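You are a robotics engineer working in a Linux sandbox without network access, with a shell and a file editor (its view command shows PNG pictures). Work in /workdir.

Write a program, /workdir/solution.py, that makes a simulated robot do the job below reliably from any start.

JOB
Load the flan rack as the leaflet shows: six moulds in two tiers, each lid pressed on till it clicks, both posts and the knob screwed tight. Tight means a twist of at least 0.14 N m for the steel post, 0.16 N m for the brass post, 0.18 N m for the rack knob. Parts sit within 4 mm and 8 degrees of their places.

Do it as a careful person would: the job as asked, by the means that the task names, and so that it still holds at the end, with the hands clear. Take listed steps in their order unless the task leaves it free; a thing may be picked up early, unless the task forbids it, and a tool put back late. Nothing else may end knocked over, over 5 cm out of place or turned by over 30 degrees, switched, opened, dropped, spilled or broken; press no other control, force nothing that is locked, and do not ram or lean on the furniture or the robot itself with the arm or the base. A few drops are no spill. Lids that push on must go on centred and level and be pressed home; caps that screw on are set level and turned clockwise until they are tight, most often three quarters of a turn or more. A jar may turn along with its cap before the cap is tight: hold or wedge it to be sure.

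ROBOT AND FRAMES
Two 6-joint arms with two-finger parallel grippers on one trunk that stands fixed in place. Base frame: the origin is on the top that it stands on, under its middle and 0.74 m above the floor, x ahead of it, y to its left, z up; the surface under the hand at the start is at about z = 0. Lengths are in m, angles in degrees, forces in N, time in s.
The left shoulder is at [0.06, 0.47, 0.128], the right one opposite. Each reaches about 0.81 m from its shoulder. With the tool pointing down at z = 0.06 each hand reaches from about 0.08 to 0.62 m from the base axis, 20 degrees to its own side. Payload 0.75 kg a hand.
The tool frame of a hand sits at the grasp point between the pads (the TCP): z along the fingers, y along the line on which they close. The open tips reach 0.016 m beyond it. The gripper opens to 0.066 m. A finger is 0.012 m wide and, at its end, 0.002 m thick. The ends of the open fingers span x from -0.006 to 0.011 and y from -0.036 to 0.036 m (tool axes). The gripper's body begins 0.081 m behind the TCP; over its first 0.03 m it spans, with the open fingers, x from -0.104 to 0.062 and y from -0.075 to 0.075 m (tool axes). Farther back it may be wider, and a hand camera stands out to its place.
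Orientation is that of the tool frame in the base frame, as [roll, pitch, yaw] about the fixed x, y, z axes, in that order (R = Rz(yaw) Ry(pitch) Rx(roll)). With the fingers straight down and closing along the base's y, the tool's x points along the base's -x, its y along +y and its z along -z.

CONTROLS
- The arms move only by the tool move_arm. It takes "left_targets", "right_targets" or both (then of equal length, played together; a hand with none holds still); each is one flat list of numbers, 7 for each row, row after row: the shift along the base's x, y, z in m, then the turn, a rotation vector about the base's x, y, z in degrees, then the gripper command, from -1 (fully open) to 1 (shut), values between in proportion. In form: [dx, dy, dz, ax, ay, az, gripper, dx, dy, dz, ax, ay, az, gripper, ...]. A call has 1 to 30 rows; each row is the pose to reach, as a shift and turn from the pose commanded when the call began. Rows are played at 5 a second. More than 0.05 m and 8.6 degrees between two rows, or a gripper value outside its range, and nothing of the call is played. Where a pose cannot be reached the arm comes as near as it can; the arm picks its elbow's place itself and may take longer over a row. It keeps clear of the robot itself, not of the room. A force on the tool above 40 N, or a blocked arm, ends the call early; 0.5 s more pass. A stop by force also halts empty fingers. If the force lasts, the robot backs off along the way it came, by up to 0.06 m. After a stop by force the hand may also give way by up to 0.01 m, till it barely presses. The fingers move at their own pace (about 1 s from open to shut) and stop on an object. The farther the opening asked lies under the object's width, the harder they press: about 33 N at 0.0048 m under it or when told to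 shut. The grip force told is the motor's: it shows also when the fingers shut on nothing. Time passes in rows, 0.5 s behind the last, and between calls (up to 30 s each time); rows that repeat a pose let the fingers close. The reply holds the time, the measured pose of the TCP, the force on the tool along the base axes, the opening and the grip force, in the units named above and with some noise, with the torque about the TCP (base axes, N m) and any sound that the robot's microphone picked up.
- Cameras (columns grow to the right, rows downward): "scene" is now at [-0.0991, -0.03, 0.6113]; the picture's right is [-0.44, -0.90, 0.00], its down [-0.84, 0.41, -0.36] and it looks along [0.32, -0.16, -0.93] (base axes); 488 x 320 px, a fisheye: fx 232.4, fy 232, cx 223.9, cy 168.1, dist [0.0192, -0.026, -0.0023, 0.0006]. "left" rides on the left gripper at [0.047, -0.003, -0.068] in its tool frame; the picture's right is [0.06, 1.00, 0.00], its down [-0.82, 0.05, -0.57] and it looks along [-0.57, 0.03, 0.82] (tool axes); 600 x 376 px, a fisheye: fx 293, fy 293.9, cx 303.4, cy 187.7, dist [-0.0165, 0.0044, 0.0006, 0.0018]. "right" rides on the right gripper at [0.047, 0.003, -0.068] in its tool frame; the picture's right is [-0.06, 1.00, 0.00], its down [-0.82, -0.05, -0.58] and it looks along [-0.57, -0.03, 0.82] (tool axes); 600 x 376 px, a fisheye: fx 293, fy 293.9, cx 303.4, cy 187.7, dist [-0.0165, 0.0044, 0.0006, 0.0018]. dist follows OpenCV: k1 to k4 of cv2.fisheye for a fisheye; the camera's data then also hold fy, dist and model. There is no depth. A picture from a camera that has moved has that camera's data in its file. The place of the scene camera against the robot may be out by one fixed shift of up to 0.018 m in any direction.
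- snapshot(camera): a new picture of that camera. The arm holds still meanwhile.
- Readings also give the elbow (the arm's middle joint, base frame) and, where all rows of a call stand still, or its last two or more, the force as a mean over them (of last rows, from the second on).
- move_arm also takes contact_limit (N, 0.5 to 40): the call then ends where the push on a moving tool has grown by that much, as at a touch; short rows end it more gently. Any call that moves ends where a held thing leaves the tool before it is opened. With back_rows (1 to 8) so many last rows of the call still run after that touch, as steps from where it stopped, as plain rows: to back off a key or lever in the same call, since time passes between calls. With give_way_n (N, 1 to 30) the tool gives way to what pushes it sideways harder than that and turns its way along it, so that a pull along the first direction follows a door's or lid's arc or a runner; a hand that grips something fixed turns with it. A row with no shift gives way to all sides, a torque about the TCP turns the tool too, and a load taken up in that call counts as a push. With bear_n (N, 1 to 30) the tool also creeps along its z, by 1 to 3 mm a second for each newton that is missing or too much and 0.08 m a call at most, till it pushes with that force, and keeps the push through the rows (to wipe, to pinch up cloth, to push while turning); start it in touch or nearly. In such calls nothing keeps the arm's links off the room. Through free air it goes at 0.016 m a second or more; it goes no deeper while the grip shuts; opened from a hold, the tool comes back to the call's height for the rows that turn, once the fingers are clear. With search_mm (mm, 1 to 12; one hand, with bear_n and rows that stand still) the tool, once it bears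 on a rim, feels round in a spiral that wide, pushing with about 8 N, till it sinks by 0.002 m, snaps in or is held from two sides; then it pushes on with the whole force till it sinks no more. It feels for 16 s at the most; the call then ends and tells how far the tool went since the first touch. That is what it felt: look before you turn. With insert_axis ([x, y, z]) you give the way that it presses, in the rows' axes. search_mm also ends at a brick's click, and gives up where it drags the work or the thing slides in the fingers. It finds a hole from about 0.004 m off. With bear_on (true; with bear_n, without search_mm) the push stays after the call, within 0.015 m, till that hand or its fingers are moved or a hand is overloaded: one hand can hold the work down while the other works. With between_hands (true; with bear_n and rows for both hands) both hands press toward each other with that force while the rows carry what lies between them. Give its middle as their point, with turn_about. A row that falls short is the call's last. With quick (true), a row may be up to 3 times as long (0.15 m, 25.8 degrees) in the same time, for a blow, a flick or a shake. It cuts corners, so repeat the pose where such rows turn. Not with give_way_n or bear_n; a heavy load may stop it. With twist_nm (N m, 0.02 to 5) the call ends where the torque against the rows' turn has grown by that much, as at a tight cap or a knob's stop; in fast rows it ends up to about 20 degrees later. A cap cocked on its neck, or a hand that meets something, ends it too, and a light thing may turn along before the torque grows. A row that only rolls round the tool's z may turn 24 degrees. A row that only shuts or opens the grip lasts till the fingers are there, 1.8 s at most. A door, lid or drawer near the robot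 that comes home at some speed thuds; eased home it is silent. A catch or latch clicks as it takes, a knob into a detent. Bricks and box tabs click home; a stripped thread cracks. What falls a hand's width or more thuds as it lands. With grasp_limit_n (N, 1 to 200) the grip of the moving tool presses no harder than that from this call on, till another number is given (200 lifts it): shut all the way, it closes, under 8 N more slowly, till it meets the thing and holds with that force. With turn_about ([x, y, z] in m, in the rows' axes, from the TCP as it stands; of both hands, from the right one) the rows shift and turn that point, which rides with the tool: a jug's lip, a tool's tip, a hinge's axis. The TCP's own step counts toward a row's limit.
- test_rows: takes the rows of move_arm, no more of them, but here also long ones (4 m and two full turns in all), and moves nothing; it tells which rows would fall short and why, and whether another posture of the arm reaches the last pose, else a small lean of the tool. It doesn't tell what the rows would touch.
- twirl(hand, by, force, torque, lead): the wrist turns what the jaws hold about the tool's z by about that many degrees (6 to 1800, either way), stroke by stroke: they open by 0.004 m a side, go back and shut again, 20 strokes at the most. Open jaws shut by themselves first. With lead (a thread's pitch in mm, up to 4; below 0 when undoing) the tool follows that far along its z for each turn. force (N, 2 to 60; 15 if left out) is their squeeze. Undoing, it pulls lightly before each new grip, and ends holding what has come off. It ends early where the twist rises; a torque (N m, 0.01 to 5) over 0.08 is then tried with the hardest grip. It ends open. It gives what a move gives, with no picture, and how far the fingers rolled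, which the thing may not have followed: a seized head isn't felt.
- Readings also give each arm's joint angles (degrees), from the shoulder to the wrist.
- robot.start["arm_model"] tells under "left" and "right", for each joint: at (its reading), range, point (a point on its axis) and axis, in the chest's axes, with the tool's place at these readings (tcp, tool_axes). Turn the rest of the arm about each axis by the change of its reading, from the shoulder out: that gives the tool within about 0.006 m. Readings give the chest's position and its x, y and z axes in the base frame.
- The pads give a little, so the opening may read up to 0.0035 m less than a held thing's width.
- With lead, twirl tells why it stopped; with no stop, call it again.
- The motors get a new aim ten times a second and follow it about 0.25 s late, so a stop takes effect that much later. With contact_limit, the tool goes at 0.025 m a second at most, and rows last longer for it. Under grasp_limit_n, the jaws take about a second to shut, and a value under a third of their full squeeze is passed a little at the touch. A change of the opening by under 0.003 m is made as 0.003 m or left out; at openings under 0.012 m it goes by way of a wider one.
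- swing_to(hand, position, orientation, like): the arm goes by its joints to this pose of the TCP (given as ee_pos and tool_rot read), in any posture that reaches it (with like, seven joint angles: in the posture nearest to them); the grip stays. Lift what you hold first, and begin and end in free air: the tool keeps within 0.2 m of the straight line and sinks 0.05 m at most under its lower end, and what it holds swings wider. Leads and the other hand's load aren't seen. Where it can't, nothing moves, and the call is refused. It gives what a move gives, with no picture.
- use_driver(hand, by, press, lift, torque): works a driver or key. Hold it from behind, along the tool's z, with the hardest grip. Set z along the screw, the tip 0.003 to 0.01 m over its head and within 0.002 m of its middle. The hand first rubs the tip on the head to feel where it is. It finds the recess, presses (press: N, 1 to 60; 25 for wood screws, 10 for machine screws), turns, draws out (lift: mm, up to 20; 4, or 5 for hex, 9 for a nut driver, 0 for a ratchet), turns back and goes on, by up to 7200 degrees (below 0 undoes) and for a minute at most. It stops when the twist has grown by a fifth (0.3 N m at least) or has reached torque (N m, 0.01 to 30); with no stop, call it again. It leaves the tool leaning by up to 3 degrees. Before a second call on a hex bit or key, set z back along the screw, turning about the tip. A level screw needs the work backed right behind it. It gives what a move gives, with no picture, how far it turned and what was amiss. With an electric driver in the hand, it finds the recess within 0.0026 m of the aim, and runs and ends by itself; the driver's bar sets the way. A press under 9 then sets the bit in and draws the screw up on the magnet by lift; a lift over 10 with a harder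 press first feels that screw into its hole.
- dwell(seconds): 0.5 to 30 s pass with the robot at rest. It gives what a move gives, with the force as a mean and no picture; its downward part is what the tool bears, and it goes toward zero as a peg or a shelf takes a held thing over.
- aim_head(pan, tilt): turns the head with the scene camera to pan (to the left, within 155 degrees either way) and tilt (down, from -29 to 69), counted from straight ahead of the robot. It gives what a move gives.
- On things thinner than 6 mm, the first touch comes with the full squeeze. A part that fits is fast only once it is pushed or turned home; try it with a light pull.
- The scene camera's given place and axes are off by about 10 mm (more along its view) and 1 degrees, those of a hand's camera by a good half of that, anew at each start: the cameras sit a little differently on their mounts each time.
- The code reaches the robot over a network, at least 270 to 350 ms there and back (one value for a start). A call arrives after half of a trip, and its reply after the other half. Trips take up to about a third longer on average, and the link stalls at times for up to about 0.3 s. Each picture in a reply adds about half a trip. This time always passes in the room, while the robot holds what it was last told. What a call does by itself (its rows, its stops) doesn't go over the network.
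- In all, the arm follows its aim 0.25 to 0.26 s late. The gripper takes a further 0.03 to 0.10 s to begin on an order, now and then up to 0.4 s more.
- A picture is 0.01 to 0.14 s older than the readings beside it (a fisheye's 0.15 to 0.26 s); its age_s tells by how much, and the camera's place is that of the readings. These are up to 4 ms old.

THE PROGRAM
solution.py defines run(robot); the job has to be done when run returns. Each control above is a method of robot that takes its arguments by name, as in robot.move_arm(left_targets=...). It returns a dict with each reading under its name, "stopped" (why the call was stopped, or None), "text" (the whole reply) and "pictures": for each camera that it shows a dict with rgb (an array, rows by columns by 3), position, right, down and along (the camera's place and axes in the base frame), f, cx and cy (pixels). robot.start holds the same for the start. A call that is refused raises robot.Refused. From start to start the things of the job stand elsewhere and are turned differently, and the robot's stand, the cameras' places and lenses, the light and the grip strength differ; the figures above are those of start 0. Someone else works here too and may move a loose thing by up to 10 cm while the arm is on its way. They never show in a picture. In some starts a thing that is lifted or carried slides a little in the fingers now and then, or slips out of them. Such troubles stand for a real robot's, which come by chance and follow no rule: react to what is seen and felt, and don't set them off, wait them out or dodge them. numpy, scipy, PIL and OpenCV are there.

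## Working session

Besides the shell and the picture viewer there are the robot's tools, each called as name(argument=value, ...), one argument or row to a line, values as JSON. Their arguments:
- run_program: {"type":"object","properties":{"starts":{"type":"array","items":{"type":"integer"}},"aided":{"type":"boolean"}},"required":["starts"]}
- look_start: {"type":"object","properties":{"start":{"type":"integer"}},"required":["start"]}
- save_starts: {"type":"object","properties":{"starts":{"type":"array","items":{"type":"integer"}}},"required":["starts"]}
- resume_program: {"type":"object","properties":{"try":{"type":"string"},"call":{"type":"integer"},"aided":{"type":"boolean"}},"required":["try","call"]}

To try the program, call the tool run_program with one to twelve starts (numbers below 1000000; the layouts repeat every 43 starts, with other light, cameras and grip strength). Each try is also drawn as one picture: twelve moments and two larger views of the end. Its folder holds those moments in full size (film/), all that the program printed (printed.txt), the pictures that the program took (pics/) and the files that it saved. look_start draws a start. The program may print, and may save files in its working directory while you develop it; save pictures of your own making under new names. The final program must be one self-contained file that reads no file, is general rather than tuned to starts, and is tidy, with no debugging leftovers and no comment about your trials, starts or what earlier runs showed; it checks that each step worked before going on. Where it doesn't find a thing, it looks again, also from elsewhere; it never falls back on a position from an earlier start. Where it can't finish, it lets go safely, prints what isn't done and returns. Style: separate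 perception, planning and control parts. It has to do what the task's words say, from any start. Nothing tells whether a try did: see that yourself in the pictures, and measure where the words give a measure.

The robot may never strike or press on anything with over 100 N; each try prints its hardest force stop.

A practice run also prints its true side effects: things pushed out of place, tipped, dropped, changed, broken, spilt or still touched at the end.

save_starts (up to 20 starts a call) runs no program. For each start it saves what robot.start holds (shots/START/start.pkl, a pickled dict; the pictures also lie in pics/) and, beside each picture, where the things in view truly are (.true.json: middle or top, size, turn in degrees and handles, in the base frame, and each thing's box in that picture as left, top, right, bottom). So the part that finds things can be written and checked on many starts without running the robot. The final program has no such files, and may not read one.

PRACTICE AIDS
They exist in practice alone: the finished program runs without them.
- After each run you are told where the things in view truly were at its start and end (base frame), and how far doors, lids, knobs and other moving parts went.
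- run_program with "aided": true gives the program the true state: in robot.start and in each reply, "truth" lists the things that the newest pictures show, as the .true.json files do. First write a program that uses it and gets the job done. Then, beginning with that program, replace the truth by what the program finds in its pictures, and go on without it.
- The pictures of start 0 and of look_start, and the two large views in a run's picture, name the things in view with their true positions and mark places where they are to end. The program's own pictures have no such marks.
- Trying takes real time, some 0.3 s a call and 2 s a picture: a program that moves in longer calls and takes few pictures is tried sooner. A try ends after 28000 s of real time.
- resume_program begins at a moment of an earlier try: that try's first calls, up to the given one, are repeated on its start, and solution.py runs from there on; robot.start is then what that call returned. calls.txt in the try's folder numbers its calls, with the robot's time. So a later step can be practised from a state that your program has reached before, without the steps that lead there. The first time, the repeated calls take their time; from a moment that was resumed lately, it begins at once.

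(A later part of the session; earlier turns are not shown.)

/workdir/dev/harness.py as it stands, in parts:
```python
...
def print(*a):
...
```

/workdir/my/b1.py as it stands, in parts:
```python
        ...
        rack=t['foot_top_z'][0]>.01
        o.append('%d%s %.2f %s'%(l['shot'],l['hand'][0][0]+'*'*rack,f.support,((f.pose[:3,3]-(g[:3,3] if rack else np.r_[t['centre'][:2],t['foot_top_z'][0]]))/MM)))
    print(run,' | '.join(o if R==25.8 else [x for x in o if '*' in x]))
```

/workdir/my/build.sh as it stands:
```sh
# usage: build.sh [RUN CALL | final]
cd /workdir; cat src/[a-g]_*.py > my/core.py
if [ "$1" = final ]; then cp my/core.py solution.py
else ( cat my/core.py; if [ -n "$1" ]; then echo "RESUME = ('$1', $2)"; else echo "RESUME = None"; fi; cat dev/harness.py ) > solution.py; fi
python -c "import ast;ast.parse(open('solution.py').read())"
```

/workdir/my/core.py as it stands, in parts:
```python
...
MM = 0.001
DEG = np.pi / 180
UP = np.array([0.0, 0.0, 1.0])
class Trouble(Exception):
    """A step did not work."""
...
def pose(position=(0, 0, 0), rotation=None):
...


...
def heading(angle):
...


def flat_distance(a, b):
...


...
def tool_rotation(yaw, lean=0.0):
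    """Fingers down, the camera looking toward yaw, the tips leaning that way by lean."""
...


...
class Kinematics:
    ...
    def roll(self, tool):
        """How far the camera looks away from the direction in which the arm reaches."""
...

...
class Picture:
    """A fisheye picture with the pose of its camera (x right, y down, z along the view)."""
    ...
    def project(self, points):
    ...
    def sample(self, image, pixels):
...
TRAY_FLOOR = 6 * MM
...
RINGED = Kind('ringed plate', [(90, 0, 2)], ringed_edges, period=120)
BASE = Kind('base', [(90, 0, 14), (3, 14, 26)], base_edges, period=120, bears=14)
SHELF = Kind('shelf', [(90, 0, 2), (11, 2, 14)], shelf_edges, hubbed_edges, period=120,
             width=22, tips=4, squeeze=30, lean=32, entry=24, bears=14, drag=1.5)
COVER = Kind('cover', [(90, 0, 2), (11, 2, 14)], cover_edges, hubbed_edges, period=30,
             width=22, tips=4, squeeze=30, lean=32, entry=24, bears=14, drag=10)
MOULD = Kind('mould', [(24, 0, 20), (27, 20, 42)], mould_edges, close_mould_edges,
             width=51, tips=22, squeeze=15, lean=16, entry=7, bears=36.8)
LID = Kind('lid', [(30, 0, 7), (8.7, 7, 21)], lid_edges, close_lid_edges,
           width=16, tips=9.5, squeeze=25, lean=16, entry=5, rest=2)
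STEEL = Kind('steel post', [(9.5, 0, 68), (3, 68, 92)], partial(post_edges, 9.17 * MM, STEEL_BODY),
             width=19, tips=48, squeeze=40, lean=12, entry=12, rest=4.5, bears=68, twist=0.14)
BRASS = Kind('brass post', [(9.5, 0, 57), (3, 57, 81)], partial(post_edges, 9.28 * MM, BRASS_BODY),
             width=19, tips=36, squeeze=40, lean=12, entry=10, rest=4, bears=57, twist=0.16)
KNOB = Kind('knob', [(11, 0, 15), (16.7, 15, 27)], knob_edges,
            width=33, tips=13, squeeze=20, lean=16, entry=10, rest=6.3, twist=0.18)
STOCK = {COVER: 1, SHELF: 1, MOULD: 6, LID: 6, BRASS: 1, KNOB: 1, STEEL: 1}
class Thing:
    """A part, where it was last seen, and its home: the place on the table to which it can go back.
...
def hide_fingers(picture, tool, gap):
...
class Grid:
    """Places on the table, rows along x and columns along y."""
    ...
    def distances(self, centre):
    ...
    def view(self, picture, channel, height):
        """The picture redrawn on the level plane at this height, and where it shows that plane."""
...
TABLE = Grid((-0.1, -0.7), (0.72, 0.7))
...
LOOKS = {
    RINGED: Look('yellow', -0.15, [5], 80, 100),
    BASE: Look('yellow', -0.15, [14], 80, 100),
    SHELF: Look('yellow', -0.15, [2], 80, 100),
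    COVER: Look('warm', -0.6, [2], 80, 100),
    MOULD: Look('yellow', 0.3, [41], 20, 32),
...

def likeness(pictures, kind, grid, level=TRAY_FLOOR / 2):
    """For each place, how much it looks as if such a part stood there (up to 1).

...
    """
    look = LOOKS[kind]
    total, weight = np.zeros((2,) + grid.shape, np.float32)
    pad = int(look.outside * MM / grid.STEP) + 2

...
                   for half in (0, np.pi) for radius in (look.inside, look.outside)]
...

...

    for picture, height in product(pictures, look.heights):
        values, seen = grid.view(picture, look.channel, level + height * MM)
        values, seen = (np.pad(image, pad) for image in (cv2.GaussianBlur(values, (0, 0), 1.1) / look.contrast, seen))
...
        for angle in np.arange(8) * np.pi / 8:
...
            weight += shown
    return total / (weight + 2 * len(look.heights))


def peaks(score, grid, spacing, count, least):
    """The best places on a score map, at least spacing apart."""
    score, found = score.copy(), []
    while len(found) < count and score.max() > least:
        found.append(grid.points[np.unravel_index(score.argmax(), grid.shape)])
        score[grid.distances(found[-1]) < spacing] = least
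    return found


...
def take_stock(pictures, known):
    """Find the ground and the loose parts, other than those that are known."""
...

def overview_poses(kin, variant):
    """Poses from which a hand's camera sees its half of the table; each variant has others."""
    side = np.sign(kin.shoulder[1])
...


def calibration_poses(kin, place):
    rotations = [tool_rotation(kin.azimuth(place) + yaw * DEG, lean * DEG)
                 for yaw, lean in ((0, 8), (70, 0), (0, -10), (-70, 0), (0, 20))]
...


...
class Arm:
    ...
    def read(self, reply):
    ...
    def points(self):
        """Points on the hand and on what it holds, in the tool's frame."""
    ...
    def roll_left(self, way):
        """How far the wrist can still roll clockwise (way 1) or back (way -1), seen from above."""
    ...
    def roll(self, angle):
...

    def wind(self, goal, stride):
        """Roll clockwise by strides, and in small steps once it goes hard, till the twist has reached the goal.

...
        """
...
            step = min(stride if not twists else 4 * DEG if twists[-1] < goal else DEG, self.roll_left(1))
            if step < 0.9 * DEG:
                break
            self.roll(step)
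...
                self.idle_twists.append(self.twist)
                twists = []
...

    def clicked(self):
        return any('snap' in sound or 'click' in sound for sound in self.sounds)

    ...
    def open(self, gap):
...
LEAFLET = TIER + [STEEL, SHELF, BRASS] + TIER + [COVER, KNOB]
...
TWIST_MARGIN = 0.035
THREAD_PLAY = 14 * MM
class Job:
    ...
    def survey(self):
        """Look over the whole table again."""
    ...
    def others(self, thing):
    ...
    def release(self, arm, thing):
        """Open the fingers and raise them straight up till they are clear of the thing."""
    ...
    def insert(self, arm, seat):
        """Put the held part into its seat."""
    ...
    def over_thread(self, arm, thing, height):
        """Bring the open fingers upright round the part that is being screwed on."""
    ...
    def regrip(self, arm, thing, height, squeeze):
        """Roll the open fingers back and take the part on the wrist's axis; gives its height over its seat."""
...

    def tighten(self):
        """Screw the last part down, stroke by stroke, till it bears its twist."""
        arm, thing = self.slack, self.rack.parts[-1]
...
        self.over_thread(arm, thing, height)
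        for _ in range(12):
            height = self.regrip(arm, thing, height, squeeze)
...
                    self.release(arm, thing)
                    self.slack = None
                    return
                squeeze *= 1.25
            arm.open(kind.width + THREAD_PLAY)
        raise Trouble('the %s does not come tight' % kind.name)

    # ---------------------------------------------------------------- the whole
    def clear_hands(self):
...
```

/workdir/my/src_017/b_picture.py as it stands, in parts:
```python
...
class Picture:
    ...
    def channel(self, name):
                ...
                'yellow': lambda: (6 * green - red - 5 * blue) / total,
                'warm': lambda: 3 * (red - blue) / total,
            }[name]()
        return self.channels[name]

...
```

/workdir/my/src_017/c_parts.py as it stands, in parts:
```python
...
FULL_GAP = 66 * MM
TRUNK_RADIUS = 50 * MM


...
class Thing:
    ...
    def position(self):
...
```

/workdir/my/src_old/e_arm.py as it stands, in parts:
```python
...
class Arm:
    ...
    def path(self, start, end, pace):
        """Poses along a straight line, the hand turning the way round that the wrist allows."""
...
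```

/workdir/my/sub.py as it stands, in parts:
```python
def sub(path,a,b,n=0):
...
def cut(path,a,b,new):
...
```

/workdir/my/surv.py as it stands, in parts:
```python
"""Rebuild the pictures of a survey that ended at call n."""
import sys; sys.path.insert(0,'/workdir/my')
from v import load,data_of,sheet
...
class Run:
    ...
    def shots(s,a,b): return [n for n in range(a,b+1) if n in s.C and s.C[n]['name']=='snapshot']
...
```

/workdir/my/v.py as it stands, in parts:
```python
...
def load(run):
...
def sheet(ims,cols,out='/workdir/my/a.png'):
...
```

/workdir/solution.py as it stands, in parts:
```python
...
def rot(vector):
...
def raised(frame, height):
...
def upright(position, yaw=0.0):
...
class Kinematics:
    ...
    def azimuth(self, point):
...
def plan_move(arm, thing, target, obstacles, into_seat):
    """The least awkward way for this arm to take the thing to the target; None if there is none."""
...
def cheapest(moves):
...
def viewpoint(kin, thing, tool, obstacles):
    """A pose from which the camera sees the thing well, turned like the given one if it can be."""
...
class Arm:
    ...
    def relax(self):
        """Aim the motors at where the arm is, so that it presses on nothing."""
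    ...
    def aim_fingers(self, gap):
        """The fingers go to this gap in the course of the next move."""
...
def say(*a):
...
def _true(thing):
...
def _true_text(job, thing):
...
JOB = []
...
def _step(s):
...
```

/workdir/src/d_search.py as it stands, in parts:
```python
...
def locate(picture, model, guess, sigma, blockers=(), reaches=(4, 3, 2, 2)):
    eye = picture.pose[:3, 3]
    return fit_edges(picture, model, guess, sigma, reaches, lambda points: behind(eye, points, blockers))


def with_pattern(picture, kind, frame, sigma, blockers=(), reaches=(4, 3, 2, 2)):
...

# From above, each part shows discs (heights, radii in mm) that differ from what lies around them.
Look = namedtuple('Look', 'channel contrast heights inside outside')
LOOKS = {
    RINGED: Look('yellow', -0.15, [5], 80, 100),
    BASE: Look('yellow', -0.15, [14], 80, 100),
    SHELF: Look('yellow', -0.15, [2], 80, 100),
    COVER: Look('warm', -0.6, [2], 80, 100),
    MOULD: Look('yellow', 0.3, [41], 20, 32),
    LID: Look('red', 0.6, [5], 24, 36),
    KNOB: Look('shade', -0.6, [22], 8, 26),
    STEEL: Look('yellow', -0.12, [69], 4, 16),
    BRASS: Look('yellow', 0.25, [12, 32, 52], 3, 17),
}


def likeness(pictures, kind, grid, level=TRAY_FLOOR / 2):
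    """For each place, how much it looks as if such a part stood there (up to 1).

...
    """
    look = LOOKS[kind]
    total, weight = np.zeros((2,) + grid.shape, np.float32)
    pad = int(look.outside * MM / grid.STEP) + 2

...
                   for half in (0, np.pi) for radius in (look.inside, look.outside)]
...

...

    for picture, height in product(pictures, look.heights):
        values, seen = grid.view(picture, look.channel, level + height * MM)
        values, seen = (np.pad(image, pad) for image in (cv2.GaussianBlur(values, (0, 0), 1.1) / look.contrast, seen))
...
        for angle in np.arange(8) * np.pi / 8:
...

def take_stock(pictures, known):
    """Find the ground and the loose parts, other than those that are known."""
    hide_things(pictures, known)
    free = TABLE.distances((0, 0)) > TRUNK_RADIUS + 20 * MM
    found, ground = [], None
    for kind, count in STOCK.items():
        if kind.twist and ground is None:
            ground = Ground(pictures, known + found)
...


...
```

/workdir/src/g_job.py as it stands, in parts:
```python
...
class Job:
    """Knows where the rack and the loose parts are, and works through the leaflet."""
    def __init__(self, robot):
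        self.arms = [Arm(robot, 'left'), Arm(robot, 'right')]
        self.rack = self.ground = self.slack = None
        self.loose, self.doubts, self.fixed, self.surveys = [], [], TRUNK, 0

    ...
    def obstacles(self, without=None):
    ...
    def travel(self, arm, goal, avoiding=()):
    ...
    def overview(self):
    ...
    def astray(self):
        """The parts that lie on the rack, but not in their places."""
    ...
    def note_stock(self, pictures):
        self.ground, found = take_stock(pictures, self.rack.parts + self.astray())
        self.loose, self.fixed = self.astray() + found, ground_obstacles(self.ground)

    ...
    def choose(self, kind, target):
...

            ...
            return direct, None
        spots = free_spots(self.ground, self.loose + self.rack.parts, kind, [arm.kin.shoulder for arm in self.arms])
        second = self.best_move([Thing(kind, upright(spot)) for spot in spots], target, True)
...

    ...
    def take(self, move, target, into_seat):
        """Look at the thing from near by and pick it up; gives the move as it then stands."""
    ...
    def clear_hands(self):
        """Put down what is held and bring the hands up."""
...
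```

```bash
cd /workdir && cat my/sub.py && diff -rq src my/src_017; python - <<'E'
import sys; sys.path.insert(0,'/workdir/my')
from sub import *
cut('src/f_arm.py','    def wind(self, goal, stride):','    def clicked(self):','''    def wind(self, goal, stride):
        """Roll clockwise by strides, and in small steps once it goes hard, till the twist has reached the goal.

        It also ends where the fingers slip or the wrist runs out. Gives the last three twists, over and
        above the wrist's own friction; fewer if the thing has only just come snug or still runs free.
        """
        twists, gap = [], self.gap
        while len(twists) < 7 and abs(self.gap - gap) < MM and not (len(twists) > 2 and np.mean(twists[-3:]) > goal):
            step = min(stride if not twists else 4 * DEG if twists[-1] < goal else DEG, self.roll_left(1))
            if step < 0.9 * DEG:
                break
            self.roll(step)
            twists.append(self.twist - np.mean(self.idle_twists))
            if np.mean(twists) < self.SNUG:
                self.idle_twists.append(self.twist)
                twists = []
        return twists[-3:]

''')
cut('src/g_job.py','    def tighten(self):','    # ---------------------------------------------------------------- the whole','''    def tighten(self):
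        """Screw the last part down, stroke by stroke, till it bears its twist."""
        arm, thing = self.slack, self.rack.parts[-1]
        kind, height, squeeze, twists = thing.kind, thing.kind.rest, thing.kind.squeeze, []
        self.over_thread(arm, thing, height)
        for _ in range(12):
            height = self.regrip(arm, thing, height, squeeze)
            stride = (10 if twists else 20 if height < 2 * MM else 60) * DEG
            twists = arm.wind(max(part.twist for part in LEAFLET) + TWIST_MARGIN, stride)
            if len(twists) == 3:
                if np.mean(twists) > kind.twist + TWIST_MARGIN:
                    self.release(arm, thing)
                    self.slack = None
                    return
                squeeze *= 1.25
            arm.open(kind.width + THREAD_PLAY)
        raise Trouble('the %s does not come tight' % kind.name)

''')
cut('src/e_plan.py','def overview_poses(kin, variant):','def calibration_poses(','''def overview_poses(kin, variant):
    """Poses from which a hand's camera sees its half of the table; each variant has others."""
    side = np.sign(kin.shoulder[1])
    ahead, outward, turn = [(0, 0, 0), (0.025, 0.02, -8), (-0.01, -0.02, 8)][variant % 3]
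    return [pose([x + ahead, side * (y + outward), 0.25], tool_rotation(side * (yaw + turn) * DEG, lean * DEG))
            for x, y, yaw, lean in ((0.33, 0.4, 0, 0), (0.42, 0.3, 0, 8), (0.35, 0.1, 0, 10), (0.25, 0.09, 0, 0),
                                    (0.28, 0.25, 0, 0), (0.17, 0.17, 0, -8), (0.13, 0.23, -165, -4),
                                    (0.11, 0.31, 0, -12), (0.2, 0.42, 0, 0))]


''')
cut('src/d_search.py','def likeness(','def peaks(','''def likeness(pictures, kind, grid, level=TRAY_FLOOR / 2):
    """For each place, how much it looks as if such a part stood there (up to 1).

    A flan can be bleached by a highlight; a view in which that may be so does not count against it.
    """
    look = LOOKS[kind]
    total, weight = np.zeros((2,) + grid.shape, np.float32)
    pad = int(look.outside * MM / grid.STEP) + 2

    def samples(image, angle):
        """The padded image inside and outside the disc, on two opposite sides."""
        corners = [pad + np.round(radius * MM / grid.STEP * heading(angle + half)[:2]).astype(int)
                   for half in (0, np.pi) for radius in (look.inside, look.outside)]
        return [image[row:row + grid.shape[0], column:column + grid.shape[1]] for row, column in corners]

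    def excess(image, angle):
        a, beside_a, b, beside_b = samples(image, angle)
        return np.minimum(a - beside_a, b - beside_b)

    for picture, height in product(pictures, look.heights):
        values, seen = grid.view(picture, look.channel, level + height * MM)
        values, seen = (np.pad(image, pad) for image in (cv2.GaussianBlur(values, (0, 0), 1.1) / look.contrast, seen))
        shade = np.pad(grid.view(picture, 'shade', level + height * MM)[0], pad) if kind is MOULD else None
        for angle in np.arange(8) * np.pi / 8:
            vote, shown = np.tanh(excess(values, angle)), np.all(samples(seen, angle), axis=0)
            if shade is not None:
                shown &= (vote > 0.3) | (excess(shade, angle) < 0.2)
            total += shown * vote
            weight += shown
    return total / (weight + 2 * len(look.heights))


''')
E
sh my/build.sh >/dev/null; cat > my/scores.py <<'E'
"""Scores of the peaks that take_stock accepts, and of the best one that it does not."""
import sys,pickle; sys.path.insert(0,'/workdir/my')
from surv import *
import core
rec={}
_peaks=core.peaks
def spy(score,grid,spacing,count,least):
    f=_peaks(score,grid,spacing,count+1,0.05)
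    val=[score[np.unravel_index(grid.distances(p).argmin(),grid.shape)] for p in f]
    spy.out.append((val[:count],val[count:],f[count:])); return _peaks(score,grid,spacing,count,least)
def stock(P,known,label):
    spy.out=[]; core.peaks=lambda s,g,sp,c,l:(spy if g is TABLE and l>0.2 else _peaks)(s,g,sp,c,l)
    G,found=take_stock(P,known); core.peaks=_peaks
    kinds=[k for k,c in STOCK.items() if c>sum(t.kind is k for t in known)]
    print(label,len(found),' '.join('%s %.2f/%.2f'%(k.name[:3],min(o[0],default=0),max(o[1],default=0)) for k,o in zip(kinds,spy.out)),flush=True)
if __name__=='__main__':
  if len(sys.argv)>1:
    for item in sys.argv[1:]:
        run,n=item.split(':'); R=Run(run,int(n)); count=14 if run<'018' else 18
        P=[R.picture(k) for k in R.shots(1,int(n))[:count]] if int(n)<80 else R.survey(int(n),count)
        stock(P,R.parts,item)
  else:
    D=pickle.load(open('/workdir/my/survey.pkl','rb'))
    for s in D:
        P=[]
        for i,(d,tool,mount,gap) in enumerate(D[s]['pics']):
            if i%12<7:
                p=Picture(d); p.camera=i//12; p.pose=tool@mount; hide_fingers(p,tool,gap); P.append(p)
        stock(P,[Thing(BASE,D[s]['base'])],s)
E
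python my/scores.py; python my/scores.py 017_start8:53 017_start8:684 017_start8:714 017_start8:744; ls runs/017_start4/state_8* runs/017_start4/state_9*
```

```text
def sub(path,a,b,n=0):
    path=path if path.startswith('/') else '/workdir/'+path
    s=open(path).read(); assert s.count(a)>=1, (path,a); open(path,'w').write(s.replace(a,b) if n==0 else s.replace(a,b,n))
def cut(path,a,b,new):
    path=path if path.startswith('/') else '/workdir/'+path
    s=open(path).read(); i=s.index(a); open(path,'w').write(s[:i]+new+s[s.index(b,i):])
0 17 cov 0.80/0.21 she 0.67/0.42 mou 0.63/0.24 lid 0.58/0.18 bra 0.70/0.27 kno 0.63/0.42 ste 0.74/0.37
2 17 cov 0.79/0.37 she 0.70/0.40 mou 0.68/0.33 lid 0.60/0.17 bra 0.75/0.46 kno 0.71/0.35 ste 0.75/0.43
3 17 cov 0.79/0.18 she 0.71/0.46 mou 0.76/0.26 lid 0.57/0.17 bra 0.76/0.49 kno 0.69/0.34 ste 0.76/0.36
4 17 cov 0.77/0.30 she 0.67/0.40 mou 0.53/0.30 lid 0.63/0.11 bra 0.75/0.33 kno 0.74/0.38 ste 0.72/0.36
5 17 cov 0.79/0.29 she 0.70/0.46 mou 0.71/0.26 lid 0.63/0.11 bra 0.76/0.50 kno 0.71/0.43 ste 0.71/0.47
7 17 cov 0.78/0.26 she 0.70/0.41 mou 0.64/0.26 lid 0.82/0.14 bra 0.69/0.37 kno 0.46/0.44 ste 0.74/0.56
9 17 cov 0.78/0.33 she 0.68/0.38 mou 0.74/0.32 lid 0.62/0.09 bra 0.74/0.50 kno 0.48/0.40 ste 0.71/0.36
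11 17 cov 0.78/0.23 she 0.73/0.40 mou 0.65/0.30 lid 0.80/0.20 bra 0.71/0.23 kno 0.65/0.33 ste 0.79/0.40
12 17 cov 0.79/0.35 she 0.68/0.38 mou 0.59/0.28 lid 0.61/0.08 bra 0.77/0.47 kno 0.74/0.58 ste 0.72/0.32
14 17 cov 0.79/0.16 she 0.69/0.43 mou 0.80/0.29 lid 0.57/0.16 bra 0.73/0.33 kno 0.68/0.35 ste 0.73/0.34
16 17 cov 0.78/0.21 she 0.72/0.36 mou 0.75/0.31 lid 0.58/0.17 bra 0.73/0.23 kno 0.71/0.40 ste 0.79/0.33
18 17 cov 0.79/0.28 she 0.68/0.41 mou 0.69/0.32 lid 0.54/0.19 bra 0.71/0.26 kno 0.71/0.38 ste 0.75/0.30
017_start8:53 16 cov 0.79/0.36 she 0.67/0.48 mou 0.27/0.26 lid 0.62/0.16 bra 0.75/0.48 kno 0.75/0.44 ste 0.73/0.68
017_start8:684 6 cov 0.75/0.15 mou 0.36/0.25 lid 0.82/0.21 kno 0.77/0.40
017_start8:714 6 cov 0.81/0.18 mou 0.57/0.27 lid 0.83/0.18 kno 0.74/0.40
017_start8:744 5 cov 0.79/0.21 mou 0.29/0.26 lid 0.85/0.11 kno 0.75/0.43
runs/017_start4/state_820.pkl
runs/017_start4/state_85.pkl
runs/017_start4/state_864.pkl
runs/017_start4/state_898.pkl
runs/017_start4/state_932.pkl
runs/017_start4/state_966.pkl
```

```bash
cd /workdir && cat > my/falses.py <<'E'
import sys,pickle; sys.path.insert(0,'/workdir/my')
from scores import *
D=pickle.load(open('/workdir/my/survey.pkl','rb')); ims=[]
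def crop(P,place,label):
    P=[p for p in P if 20<p.project(place[None])[0,0]<580 and 20<p.project(place[None])[0,1]<356 and not p.sample(p.fingers,p.project(place[None])[None])[0,0]]
    p=min(P,key=lambda p:flat_distance(p.pose[:3,3],place)); u=p.project(place[None])[0]
    im=cv2.resize(cv2.getRectSubPix(p.rgb[...,::-1].copy(),(90,90),tuple(map(float,u))),None,fx=2,fy=2).clip(0,255).astype(np.uint8)[::-1,::-1].copy()
    cv2.putText(im,label,(2,14),0,.42,(0,255,255),1); ims.append(im)
for s in (0,5,7,9,12,16):
    P=[]
    for i,(d,tool,mount,gap) in enumerate(D[s]['pics']):
        if i%12<7:
            p=Picture(d); p.camera=i//12; p.pose=tool@mount; hide_fingers(p,tool,gap); p.fingers=p.hidden.copy(); P.append(p)
    spy.out=[]; core.peaks=lambda s,g,sp,c,l:(spy if g is TABLE and l>0.2 else _peaks)(s,g,sp,c,l)
    G,found=take_stock(P,[Thing(BASE,D[s]['base'])])
    crop(P,found[-2].position+0.02*UP,'%d knob %.2f'%(s,spy.out[5][0][0]))
    for k,name,h in((5,'knob',.025),(6,'steel',.07),(4,'brass',.035)):
        crop(P,spy.out[k][2][0]+h*UP,'%s %.2f %s'%(name,spy.out[k][1][0],(spy.out[k][2][0][:2]*1000).round()))
sheet(ims,8)
E
python my/falses.py
```

```text
Traceback (most recent call last):
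  File "/workdir/my/falses.py", line 15, in <module>
    G,found=take_stock(P,[Thing(BASE,D[s]['base'])])
            ~~~~~~~~~~^^^^^^^^^^^^^^^^^^^^^^^^^^^^^^
  File "/workdir/my/core.py", line 922, in take_stock
    fit = best_sighting(pictures, thing.position, partial(sight_plate, kind=kind, near=thing.position))
  File "/workdir/my/core.py", line 842, in best_sighting
    return max(map(sighting, pictures[:3]), key=lambda fit: fit.support * fit.matches)
  File "/workdir/my/core.py", line 830, in sight_plate
    place = likeliest_place(picture, kind, near, 0.07)
  File "/workdir/my/core.py", line 821, in likeliest_place
    places = peaks(likeness([picture], kind, grid, near[2]) * (grid.distances(near) < within), grid, 0, 1, 0.15)
  File "/workdir/my/falses.py", line 14, in <lambda>
    spy.out=[]; core.peaks=lambda s,g,sp,c,l:(spy if g is TABLE and l>0.2 else _peaks)(s,g,sp,c,l)
                                                                               ^^^^^^
NameError: name '_peaks' is not defined. Did you mean: 'peaks'?
```

View /workdir/my/a.png

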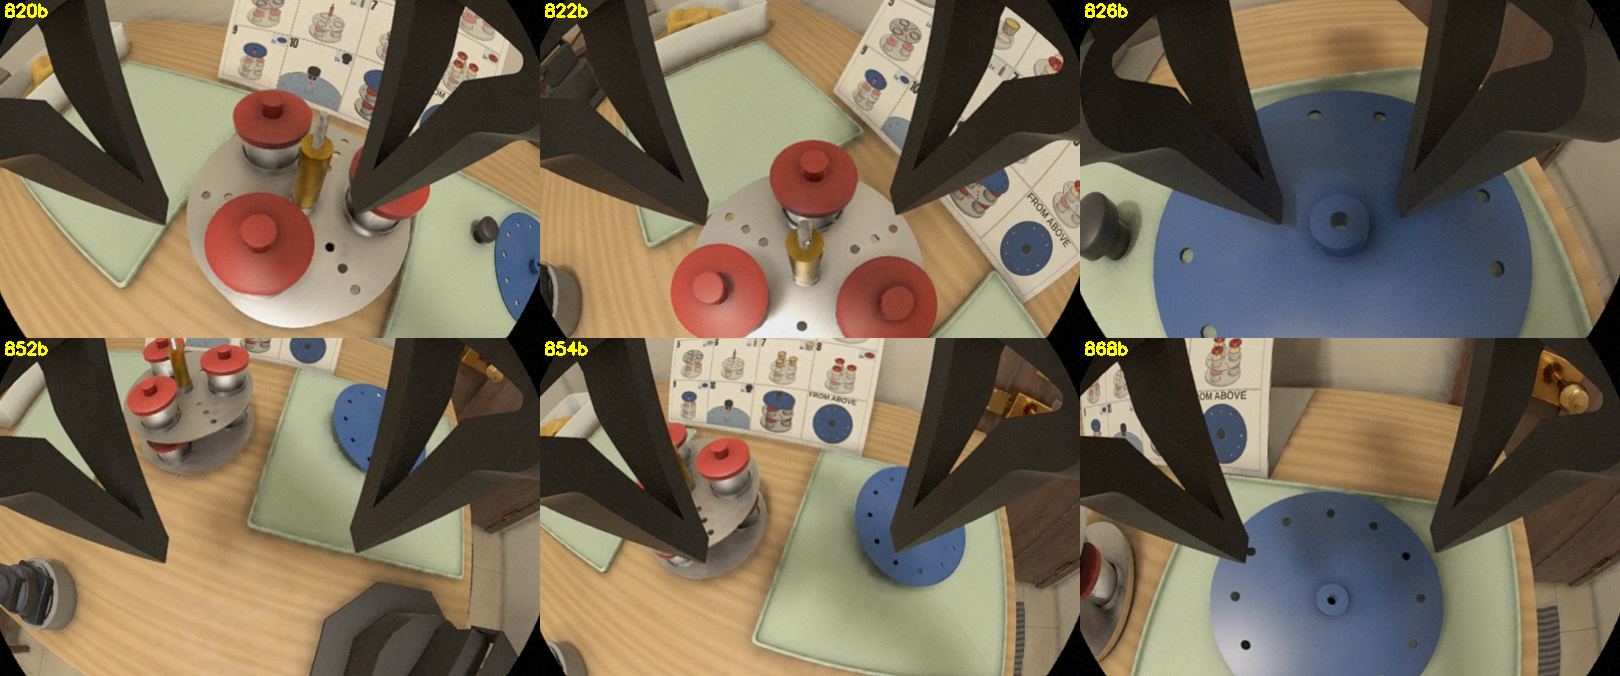

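```bash
cd /workdir && sed -i 's/^from scores import \*/from scores import *\nfrom scores import _peaks/' my/falses.py && python my/falses.py && echo ok
```

```text
ok
```

View /workdir/my/a.png

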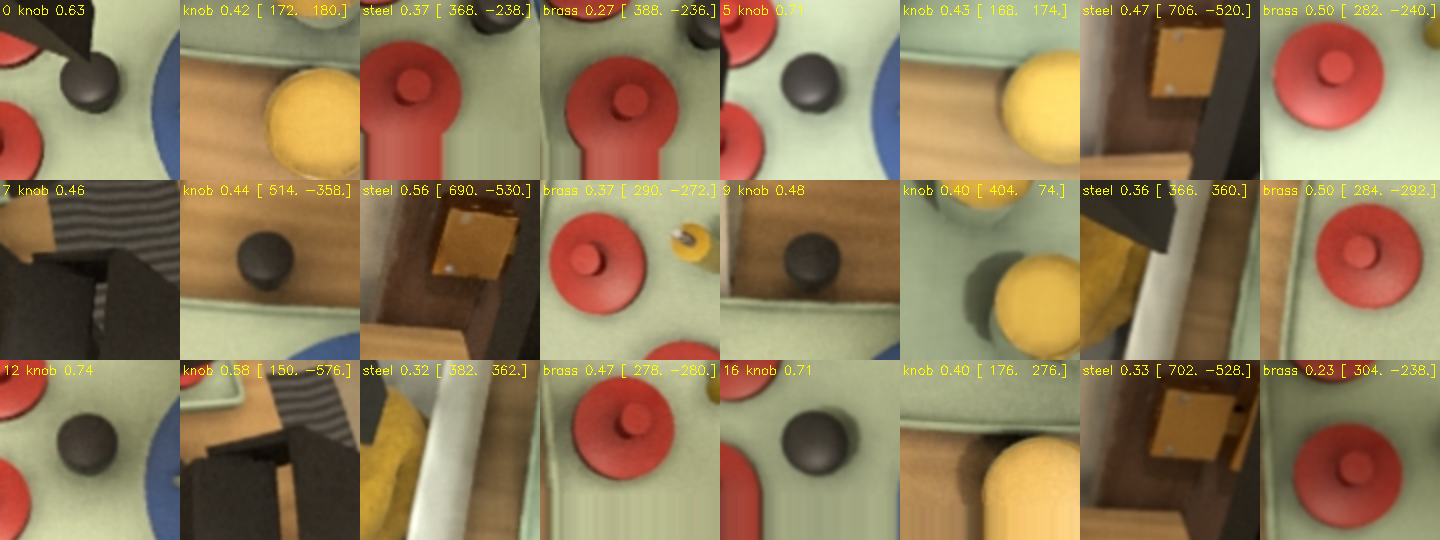

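```bash
cd /workdir && cat > my/looks.py <<'E'
import sys,pickle,json,glob; sys.path.insert(0,'/workdir/my')
from surv import *
import core
D=pickle.load(open('/workdir/my/survey.pkl','rb'))
def pics(s):
    P=[]
    for i,(d,tool,mount,gap) in enumerate(D[s]['pics']):
        if i%12<7:
            p=Picture(d); p.camera=i//12; p.pose=tool@mount; hide_fingers(p,tool,gap); P.append(p)
    return P
for s,pl in((7,(.514,-.358)),(9,None)):
    P=pics(s); G,found=take_stock(P,[Thing(BASE,D[s]['base'])]); pl=np.array([*pl,0]) if pl else found[-2].position
    P=pics(s); g=Grid(pl-0.05,pl+0.05)
    for p in P:
        sc=likeness([p],KNOB,g)
        if np.abs(sc).max()>0:
            k=np.unravel_index(sc.argmax(),g.shape); e=p.pose[:3,3]-pl
            u=p.project(pl[None]+.022*UP)[None]
            print(s,p.camera,'at %.2f best %.2f'%(sc[25,25],sc.max()),(g.points[k]-pl)[:2]/MM,'angle %.0f'%np.degrees(np.arctan2(np.hypot(*e[:2]),e[2])),p.sample(p.rgb,u)[0,0],p.sample(p.rgb,u+[35,0])[0,0])
E
python my/looks.py
```

```text
7 0 at 0.00 best 0.47 [-12.  38.] angle 59 [ 78.3  75.3  66.9] [ 115.8  118.7  115.4]
7 1 at 0.25 best 0.64 [-24.  -4.] angle 56 [ 51.9  48.7  38.7] [ 174.7  157.2  131.5]
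7 1 at 0.37 best 0.64 [-22.  -2.] angle 48 [ 77.8  72.8  61.6] [ 150.7  114.1   65.8]
7 1 at 0.60 best 0.62 [ 0.  2.] angle 37 [ 94.9  87.8  78.3] [ 176.5  135.3   80.3]
7 1 at 0.51 best 0.56 [ 2.  2.] angle 26 [ 64.   57.2  48. ] [ 177.   136.1   82.3]
7 1 at -0.31 best 0.42 [-18.  18.] angle 41 [ 65.9  56.5  50.1] [ 161.6  120.6   72.2]
7 1 at 0.00 best 0.19 [-10.  28.] angle 47 [ 36.8  32.3  20.6] [ 146.7  108.7   61. ]
7 1 at 0.24 best 0.66 [-26.  14.] angle 53 [ 76.3  69.8  61. ] [ 156.1  119.6   71.2]
9 1 at 0.61 best 0.62 [-22.   0.] angle 57 [ 65.8  60.2  49.9] [ 213.7  191.5  160.8]
9 1 at 0.44 best 0.61 [-20.  -2.] angle 49 [ 68.4  59.7  51.8] [ 210.8  191.3  158.9]
9 1 at 0.56 best 0.59 [ 0. -2.] angle 38 [ 56.1  50.7  41.1] [ 199.8  185.   155.6]
9 1 at 0.42 best 0.44 [ 2.  0.] angle 27 [ 63.8  56.   47.1] [ 101.1   74.3   46. ]
9 1 at 0.01 best 0.56 [ 4.  8.] angle 44 [ 59.   53.9  46.7] [ 210.5  189.6  159.3]
9 1 at 0.00 best 0.02 [ 26.  36.] angle 54 [ 44.6  36.6  25.9] [ 208.4  189.3  159. ]
```

```bash
cd /workdir && python - <<'E'
import sys; sys.path.insert(0,'/workdir/my')
from sub import *
sub('src/d_search.py','''    A flan can be bleached by a highlight; a view in which that may be so does not count against it.
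''','''    Steep views count most. A flan can be bleached by a highlight; a view in which that may be so
    does not count against it.
''')
sub('src/d_search.py','''        for angle in np.arange(8) * np.pi / 8:
            vote, shown''','''        eye = picture.pose[:3, 3]
        steepness = (1 + (grid.distances(eye) / (eye[2] - level)) ** 2) ** -2
        for angle in np.arange(8) * np.pi / 8:
            vote, shown''')
sub('src/d_search.py','''            total += shown * vote
            weight += shown
    return total / (weight + 2 * len(look.heights))''','''            total += steepness * shown * vote
            weight += steepness * shown
    return total / (weight + 1.5 * len(look.heights))''')
E
sh my/build.sh >/dev/null; python my/scores.py; python my/scores.py 017_start8:53 017_start8:684 017_start8:714 017_start8:744 017_start4:864 017_start4:898 017_start4:932
```

```text
0 17 cov 0.74/0.17 she 0.67/0.30 mou 0.61/0.19 lid 0.58/0.11 bra 0.70/0.13 kno 0.64/0.44 ste 0.76/0.36
2 17 cov 0.74/0.31 she 0.69/0.29 mou 0.69/0.27 lid 0.62/0.09 bra 0.73/0.23 kno 0.72/0.31 ste 0.76/0.28
3 17 cov 0.74/0.19 she 0.71/0.41 mou 0.78/0.24 lid 0.54/0.09 bra 0.75/0.19 kno 0.70/0.34 ste 0.77/0.27
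4 17 cov 0.67/0.30 she 0.67/0.30 mou 0.54/0.25 lid 0.62/0.09 bra 0.76/0.29 kno 0.74/0.39 ste 0.72/0.40
5 17 cov 0.73/0.27 she 0.70/0.32 mou 0.70/0.25 lid 0.63/0.10 bra 0.74/0.18 kno 0.73/0.42 ste 0.73/0.31
7 17 cov 0.73/0.24 she 0.70/0.37 mou 0.65/0.23 lid 0.79/0.10 bra 0.66/0.18 kno 0.49/0.47 ste 0.75/0.35
9 17 cov 0.70/0.28 she 0.68/0.32 mou 0.75/0.23 lid 0.64/0.09 bra 0.74/0.25 kno 0.44/0.39 ste 0.72/0.42
11 17 cov 0.71/0.21 she 0.71/0.41 mou 0.68/0.26 lid 0.77/0.11 bra 0.71/0.14 kno 0.68/0.31 ste 0.80/0.28
12 17 cov 0.71/0.30 she 0.67/0.29 mou 0.61/0.27 lid 0.62/0.08 bra 0.76/0.26 kno 0.73/0.51 ste 0.73/0.37
14 17 cov 0.74/0.15 she 0.68/0.40 mou 0.78/0.25 lid 0.57/0.11 bra 0.71/0.14 kno 0.68/0.32 ste 0.74/0.31
16 17 cov 0.73/0.20 she 0.71/0.26 mou 0.73/0.27 lid 0.55/0.10 bra 0.73/0.15 kno 0.68/0.44 ste 0.81/0.27
18 17 cov 0.74/0.27 she 0.69/0.30 mou 0.70/0.27 lid 0.53/0.10 bra 0.72/0.12 kno 0.71/0.36 ste 0.76/0.25
017_start8:53 16 cov 0.72/0.36 she 0.67/0.29 mou 0.25/0.25 lid 0.64/0.12 bra 0.76/0.22 kno 0.76/0.47 ste 0.74/0.71
017_start8:684 5 cov 0.67/0.14 mou 0.22/0.21 lid 0.72/0.10 kno 0.74/0.49
017_start8:714 6 cov 0.75/0.14 mou 0.59/0.22 lid 0.82/0.12 kno 0.72/0.34
017_start8:744 5 cov 0.72/0.15 mou 0.25/0.20 lid 0.78/0.10 kno 0.75/0.45
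017_start4:864 1 cov 0.52/0.15 kno 0.29/0.29
017_start4:898 1 cov 0.48/0.12 kno 0.31/0.30
017_start4:932 2 cov 0.48/0.16 kno 0.36/0.34
```

```bash
cd /workdir && python - <<'E'
import sys; sys.path.insert(0,'/workdir/my')
from sub import *
cut('src/d_search.py','# From above, each part shows discs','def peaks(','''# From above, each part shows discs (heights, radii in mm) that differ from what lies around them
# in one of the ways listed. A flan is yellow, or else bleached by a highlight.
Look = namedtuple('Look', 'contrasts heights inside outside')
LOOKS = {
    RINGED: Look({'yellow': -0.15}, [5], 80, 100),
    BASE: Look({'yellow': -0.15}, [14], 80, 100),
    SHELF: Look({'yellow': -0.15}, [2], 80, 100),
    COVER: Look({'warm': -0.6}, [2], 80, 100),
    MOULD: Look({'yellow': 0.3, 'shade': 0.5}, [41], 20, 32),
    LID: Look({'red': 0.6}, [5], 24, 36),
    KNOB: Look({'lively': -0.8}, [22], 10, 24),
    STEEL: Look({'yellow': -0.12}, [69], 4, 16),
    BRASS: Look({'yellow': 0.25}, [12, 32, 52], 3, 17),
}


def likeness(pictures, kind, grid, level=TRAY_FLOOR / 2):
    """For each place, how much it looks as if such a part stood there (up to 1). Steep views count most."""
    look = LOOKS[kind]
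    total, weight = np.zeros((2,) + grid.shape, np.float32)
    pad = int(look.outside * MM / grid.STEP) + 2

    def samples(image, angle):
        """The padded image inside and outside the disc, on two opposite sides."""
        corners = [pad + np.round(radius * MM / grid.STEP * heading(angle + half)[:2]).astype(int)
                   for half in (0, np.pi) for radius in (look.inside, look.outside)]
        return [image[row:row + grid.shape[0], column:column + grid.shape[1]] for row, column in corners]

    def excess(image, angle):
        a, beside_a, b, beside_b = samples(image, angle)
        return np.minimum(a - beside_a, b - beside_b)

    for picture, height in product(pictures, look.heights):
        views = [grid.view(picture, channel, level + height * MM) for channel in look.contrasts]
        images = [np.pad(cv2.GaussianBlur(values, (0, 0), 1.1) / contrast, pad)
                  for (values, _), contrast in zip(views, look.contrasts.values())]
        seen, eye = np.pad(views[0][1], pad), picture.pose[:3, 3]
        steepness = (1 + (grid.distances(eye) / (eye[2] - level)) ** 2) ** -2
        for angle in np.arange(8) * np.pi / 8:
            counts = steepness * np.all(samples(seen, angle), axis=0)
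            total += counts * np.tanh(np.max([excess(image, angle) for image in images], axis=0))
            weight += counts
    return total / (weight + 1.5 * len(look.heights))


''')
sub('src/b_picture.py','''                'warm': lambda: 3 * (red - blue) / total,
''','''                'warm': lambda: 3 * (red - blue) / total,
                'lively': lambda: self.channel('shade') + self.channel('yellow'),
''')
E
sh my/build.sh >/dev/null; python my/scores.py | cut -d' ' -f1,2,7,8,13,14; python my/scores.py 017_start8:53 017_start8:684 017_start8:714 017_start8:744 017_start4:864 017_start4:898 017_start4:932
```

```text
0 17 mou 0.61/0.29 kno 0.60/0.28
2 17 mou 0.69/0.33 kno 0.70/0.18
3 17 mou 0.78/0.34 kno 0.69/0.22
4 17 mou 0.54/0.34 kno 0.70/0.24
5 17 mou 0.70/0.42 kno 0.68/0.29
7 17 mou 0.65/0.42 kno 0.55/0.26
9 17 mou 0.74/0.50 kno 0.49/0.23
11 17 mou 0.68/0.35 kno 0.65/0.21
12 17 mou 0.61/0.39 kno 0.67/0.34
14 17 mou 0.78/0.38 kno 0.65/0.20
16 17 mou 0.73/0.44 kno 0.67/0.27
18 17 mou 0.70/0.45 kno 0.66/0.24
017_start8:53 17 cov 0.72/0.36 she 0.67/0.29 mou 0.55/0.34 lid 0.64/0.12 bra 0.76/0.22 kno 0.71/0.30 ste 0.74/0.39
017_start8:684 6 cov 0.67/0.14 mou 0.51/0.30 lid 0.72/0.10 kno 0.69/0.25
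017_start8:714 6 cov 0.75/0.14 mou 0.55/0.30 lid 0.82/0.12 kno 0.69/0.22
017_start8:744 6 cov 0.72/0.15 mou 0.52/0.36 lid 0.78/0.10 kno 0.72/0.19
017_start4:864 1 cov 0.52/0.15 kno 0.21/0.19
017_start4:898 1 cov 0.48/0.12 kno 0.20/0.20
017_start4:932 1 cov 0.48/0.16 kno 0.31/0.28
```

```bash
cd /workdir && python - <<'E'
s=open('my/falses.py').read()
s=s.replace("for s in (0,5,7,9,12,16):","for s in (5,7,9,12,16,18):")
i=s.index("    crop(P,found[-2]"); s=s[:i]+"    crop(P,spy.out[2][2][0]+.04*UP,'%d %.2f %s'%(s,spy.out[2][1][0],(spy.out[2][2][0][:2]*1000).round()))\nsheet(ims,6)\n"
open('my/falses.py','w').write(s)
E
python my/falses.py && echo ok
```

```text
Traceback (most recent call last):
  File "/workdir/my/falses.py", line 17, in <module>
    crop(P,spy.out[2][2][0]+.04*UP,'%d %.2f %s'%(s,spy.out[2][1][0],(spy.out[2][2][0][:2]*1000).round()))
    ~~~~^^^^^^^^^^^^^^^^^^^^^^^^^^^^^^^^^^^^^^^^^^^^^^^^^^^^^^^^^^^^^^^^^^^^^^^^^^^^^^^^^^^^^^^^^^^^^^^^^
  File "/workdir/my/falses.py", line 7, in crop
    p=min(P,key=lambda p:flat_distance(p.pose[:3,3],place)); u=p.project(place[None])[0]
ValueError: min() iterable argument is empty
```

View /workdir/my/a.png

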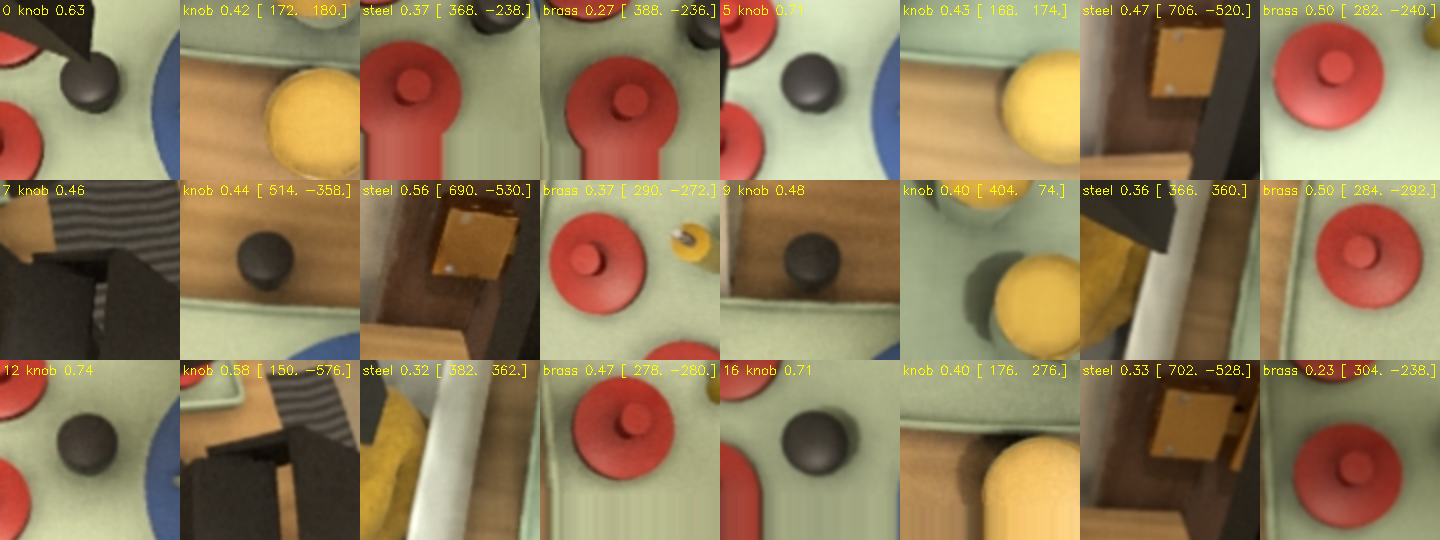

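```bash
cd /workdir && sed -i 's/^    crop(P,spy.out\[2\].*/    print(s,spy.out[2][1],spy.out[2][2][0],G.table[np.unravel_index(TABLE.distances(spy.out[2][2][0]).argmin(),TABLE.shape)])/; /^sheet/d' my/falses.py && python my/falses.py
```

```text
5 [np.float32(0.42498642)] [ 0.  -0.5  0. ] False
7 [np.float32(0.41794991)] [ 0.1 -0.5  0. ] False
9 [np.float32(0.49631852)] [ 0.  -0.5  0. ] False
12 [np.float32(0.3914987)] [ 0.1 -0.5  0. ] False
16 [np.float32(0.43701988)] [ 0.1 -0.5  0. ] False
18 [np.float32(0.45178992)] [ 0.1 -0.5  0. ] False
```

```bash
cd /workdir && cat my/build.sh && python - <<'E'
import sys; sys.path.insert(0,'/workdir/my')
from sub import *
sub('src/d_search.py','def take_stock(pictures, known):','def take_stock(pictures, known, shoulders):')
sub('src/d_search.py','''    free = TABLE.distances((0, 0)) > TRUNK_RADIUS + 20 * MM
''','''    free = TABLE.distances((0, 0)) > TRUNK_RADIUS + 20 * MM
    for shoulder in shoulders:
        free &= TABLE.distances(shoulder) > MOUNT_RADIUS
''')
sub('src/c_parts.py','TRUNK_RADIUS = 50 * MM\n','TRUNK_RADIUS, MOUNT_RADIUS = 50 * MM, 110 * MM\n')
sub('src/g_job.py','''        self.rack = self.ground''','''        self.shoulders = [arm.kin.shoulder for arm in self.arms]
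        self.rack = self.ground''')
sub('src/g_job.py','self.rack.parts + self.astray())','self.rack.parts + self.astray(), self.shoulders)')
sub('src/g_job.py','kind, [arm.kin.shoulder for arm in self.arms])','kind, self.shoulders)')
sub('my/scores.py','take_stock(P,known)','take_stock(P,known,[(.06,.47),(.06,-.47)])')
open('dev/drop_test.py','w').write('''

def _drop(job, kind, lean, rise):
    things = [t for t in job.loose if t.kind is kind]
    move = cheapest(plan_move(arm, t, t.pose, job.obstacles(t), False) for t in things for arm in job.arms)
    arm, thing = move.arm, move.thing
    job.take(move, thing.pose, False)
    way = (job.rack.base.position - thing.position) * [1, 1, 0]; way /= np.linalg.norm(way)
    arm.move(raised(arm.tool, rise), 20 * MM)
    if lean:
        arm.move(arm.tool @ pose((0, 0, 0), rot([0, lean * DEG, 0])))
    goal = pose(arm.tool[:3, 3] + 0.05 * way + 0.03 * UP, arm.tool[:3, :3])
    arm.aim_fingers(arm.gap + 8 * MM); arm.held = None
    arm.move(goal, 28 * MM)
    arm.aim_fingers(FULL_GAP); arm.move(raised(arm.tool, 0.05))
    arm.look()
    say('dropped', kind.name, arm.sounds, _true_text(job, thing))
    t = _true(thing)
    if t: thing.pose = upright([*t['centre'][:2], thing.position[2] + 0.01])
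    return arm, thing
def _work(job):
    JOB.append(job)
    for arm in job.arms: arm.relax()
    job.step(); _step(job)
    fallen = []
    for kind, lean, rise in ((STEEL, 22, 0.01), (BRASS, 0, 0.015), (KNOB, 0, 0.02), (MOULD, 0, 0.03), (LID, 0, 0.025), (SHELF, 0, 0.04)):
        try:
            arm, thing = _drop(job, kind, lean, rise)
            for yaw in (0, 70):
                tool = pose((0, 0, 0), tool_rotation(arm.kin.azimuth(thing.position) + yaw * DEG))
                low = Thing(kind, raised(thing.pose, min(0, 0.02 - kind.height)))
                job.travel(arm, viewpoint(arm.kin, low, tool, job.obstacles(thing))); arm.look(); say('   closeup', kind.name)
            job.travel(arm, raised(arm.tool, 0.06))
            if kind in (BRASS, SHELF):
                job.overview(); say('overview done')
        except Trouble as t:
            say('!!', t); job.clear_hands()
    _step(job)
Job.work = _work
''')
E
sh my/build.sh && cat dev/drop_test.py >> solution.py && python -c "import ast;ast.parse(open('/workdir/solution.py').read())" && python my/dry.py 3 | tail -3
```

```text
# usage: build.sh [RUN CALL | final]
cd /workdir; cat src/[a-g]_*.py > my/core.py
if [ "$1" = final ]; then cp my/core.py solution.py
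else ( cat my/core.py; if [ -n "$1" ]; then echo "RESUME = ('$1', $2)"; else echo "RESUME = None"; fi; cat dev/harness.py ) > solution.py; fi
python -c "import ast;ast.parse(open('solution.py').read())"Traceback (most recent call last):
  File "/workdir/my/dry.py", line 51, in <module>
    for s in (map(int,sys.argv[1:]) if sys.argv[1:] else S): go(s,len(sys.argv)==2)
                                                             ~~^^^^^^^^^^^^^^^^^^^^
  File "/workdir/my/dry.py", line 45, in go
    while job.undone(): job.step()
                        ~~~~~~~~^^
  File "/workdir/my/core.py", line 1933, in step
    self.tighten()
    ~~~~~~~~~~~~^^
  File "/workdir/my/core.py", line 1897, in tighten
    if len(twists) == 3:
       ~~~^^^^^^^^
TypeError: object of type 'int' has no len()
```

```bash
cd /workdir && cat my/dry.py
```

```text
"""Dry run of planning and control against an ideal robot; perception returns its guess."""
import sys,time,pickle; sys.path.insert(0,'/workdir/my')
import core
from core import *
np.set_printoptions(precision=0,suppress=True,linewidth=200)
S=pickle.load(open('/workdir/my/stock.pkl','rb'))
KINDS={k.name:k for k in STOCK}
core.sight=lambda p,k,g,*a,**kw: Fit(g,1,99,None)
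core.sight_held=lambda p,k,t,h: Fit(t@h,1,99,None)
core.sight_rack=lambda p,r,*a,**kw: Fit(r.base.pose,1,99,None)
core.likeliest_place=lambda *a: None
core.locate=lambda p,e,g,*a: Fit(g,1,99,None)
Arm.wind=lambda s,*a: 1
Arm.grips=lambda s,k: s.grip>.99
Arm.look=lambda s: None
T=[0]
def send(s,steps,aim,**o):
    T[0]+=len(steps)*.2+.9
    last=np.zeros(6)
    for st in steps:
        d=step_between(nudged(np.eye(4),last),nudged(np.eye(4),st)); last=st
        if np.linalg.norm(d[:3])>.05 or (np.linalg.norm(d[3:])>8.6*DEG and np.linalg.norm(d[:3])>1e-9): print('ROW',d[:3]/MM,d[3:]/DEG)
    assert len(steps)<=30
    s.aim=aim; lag=s.lag(); s.q=s.q+np.sign(lag)*np.maximum(abs(lag)-s.FRICTION,0)
    s.gap=max(FULL_GAP*(1-s.grip)/2,W[0]); s.squeeze=30; s.twist=.5 if s.aim[5]*s.kin.spin>0 and len(s.idle_twists)%15==0 else 0
    pass
Arm.send=send
Arm.clicked=lambda s: True
Job.sink=lambda s,arm,kind,tool: arm.move(raised(tool,kind.rest),5*MM)
W=[0]
class R:
    class Refused(Exception): pass
def go(s,verbose):
    R.start=pickle.load(open('/workdir/shots/%d/start.pkl'%s,'rb')); job=Job(R); T[0]=0
    b,g,L=S[s]; job.rack=Rack(Thing(BASE,b)); job.ground=Ground.__new__(Ground); job.ground.__dict__=g
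    job.loose=[Thing(KINDS[n],p.copy()) for n,p in L]; job.fixed=ground_obstacles(job.ground)
    for a in job.arms:
        a.aim_known=True; a.move(park_pose(a.kin))
    ch=job.choose; log=[]
    def choose(k,t):
        m,sp=ch(k,t); W[0]=k.width
        log.append('%s%s%s%.0f/%.0f'%(k.name[:2],m.arm.side[0].upper(),'*' if sp is not None else '',tilt_of(-m.grasp)/DEG,m.cost)); return m,sp
    job.choose=choose; t0=time.process_time()
    try:
        while job.undone(): job.step()
    except Trouble as e:
        log.append('TROUBLE %s'%e)
        if verbose: raise
    print(s,'cpu %.0f t %.0f'%(time.process_time()-t0,T[0]),' '.join(log),flush=True)
if __name__=='__main__':
    for s in (map(int,sys.argv[1:]) if sys.argv[1:] else S): go(s,len(sys.argv)==2)
```

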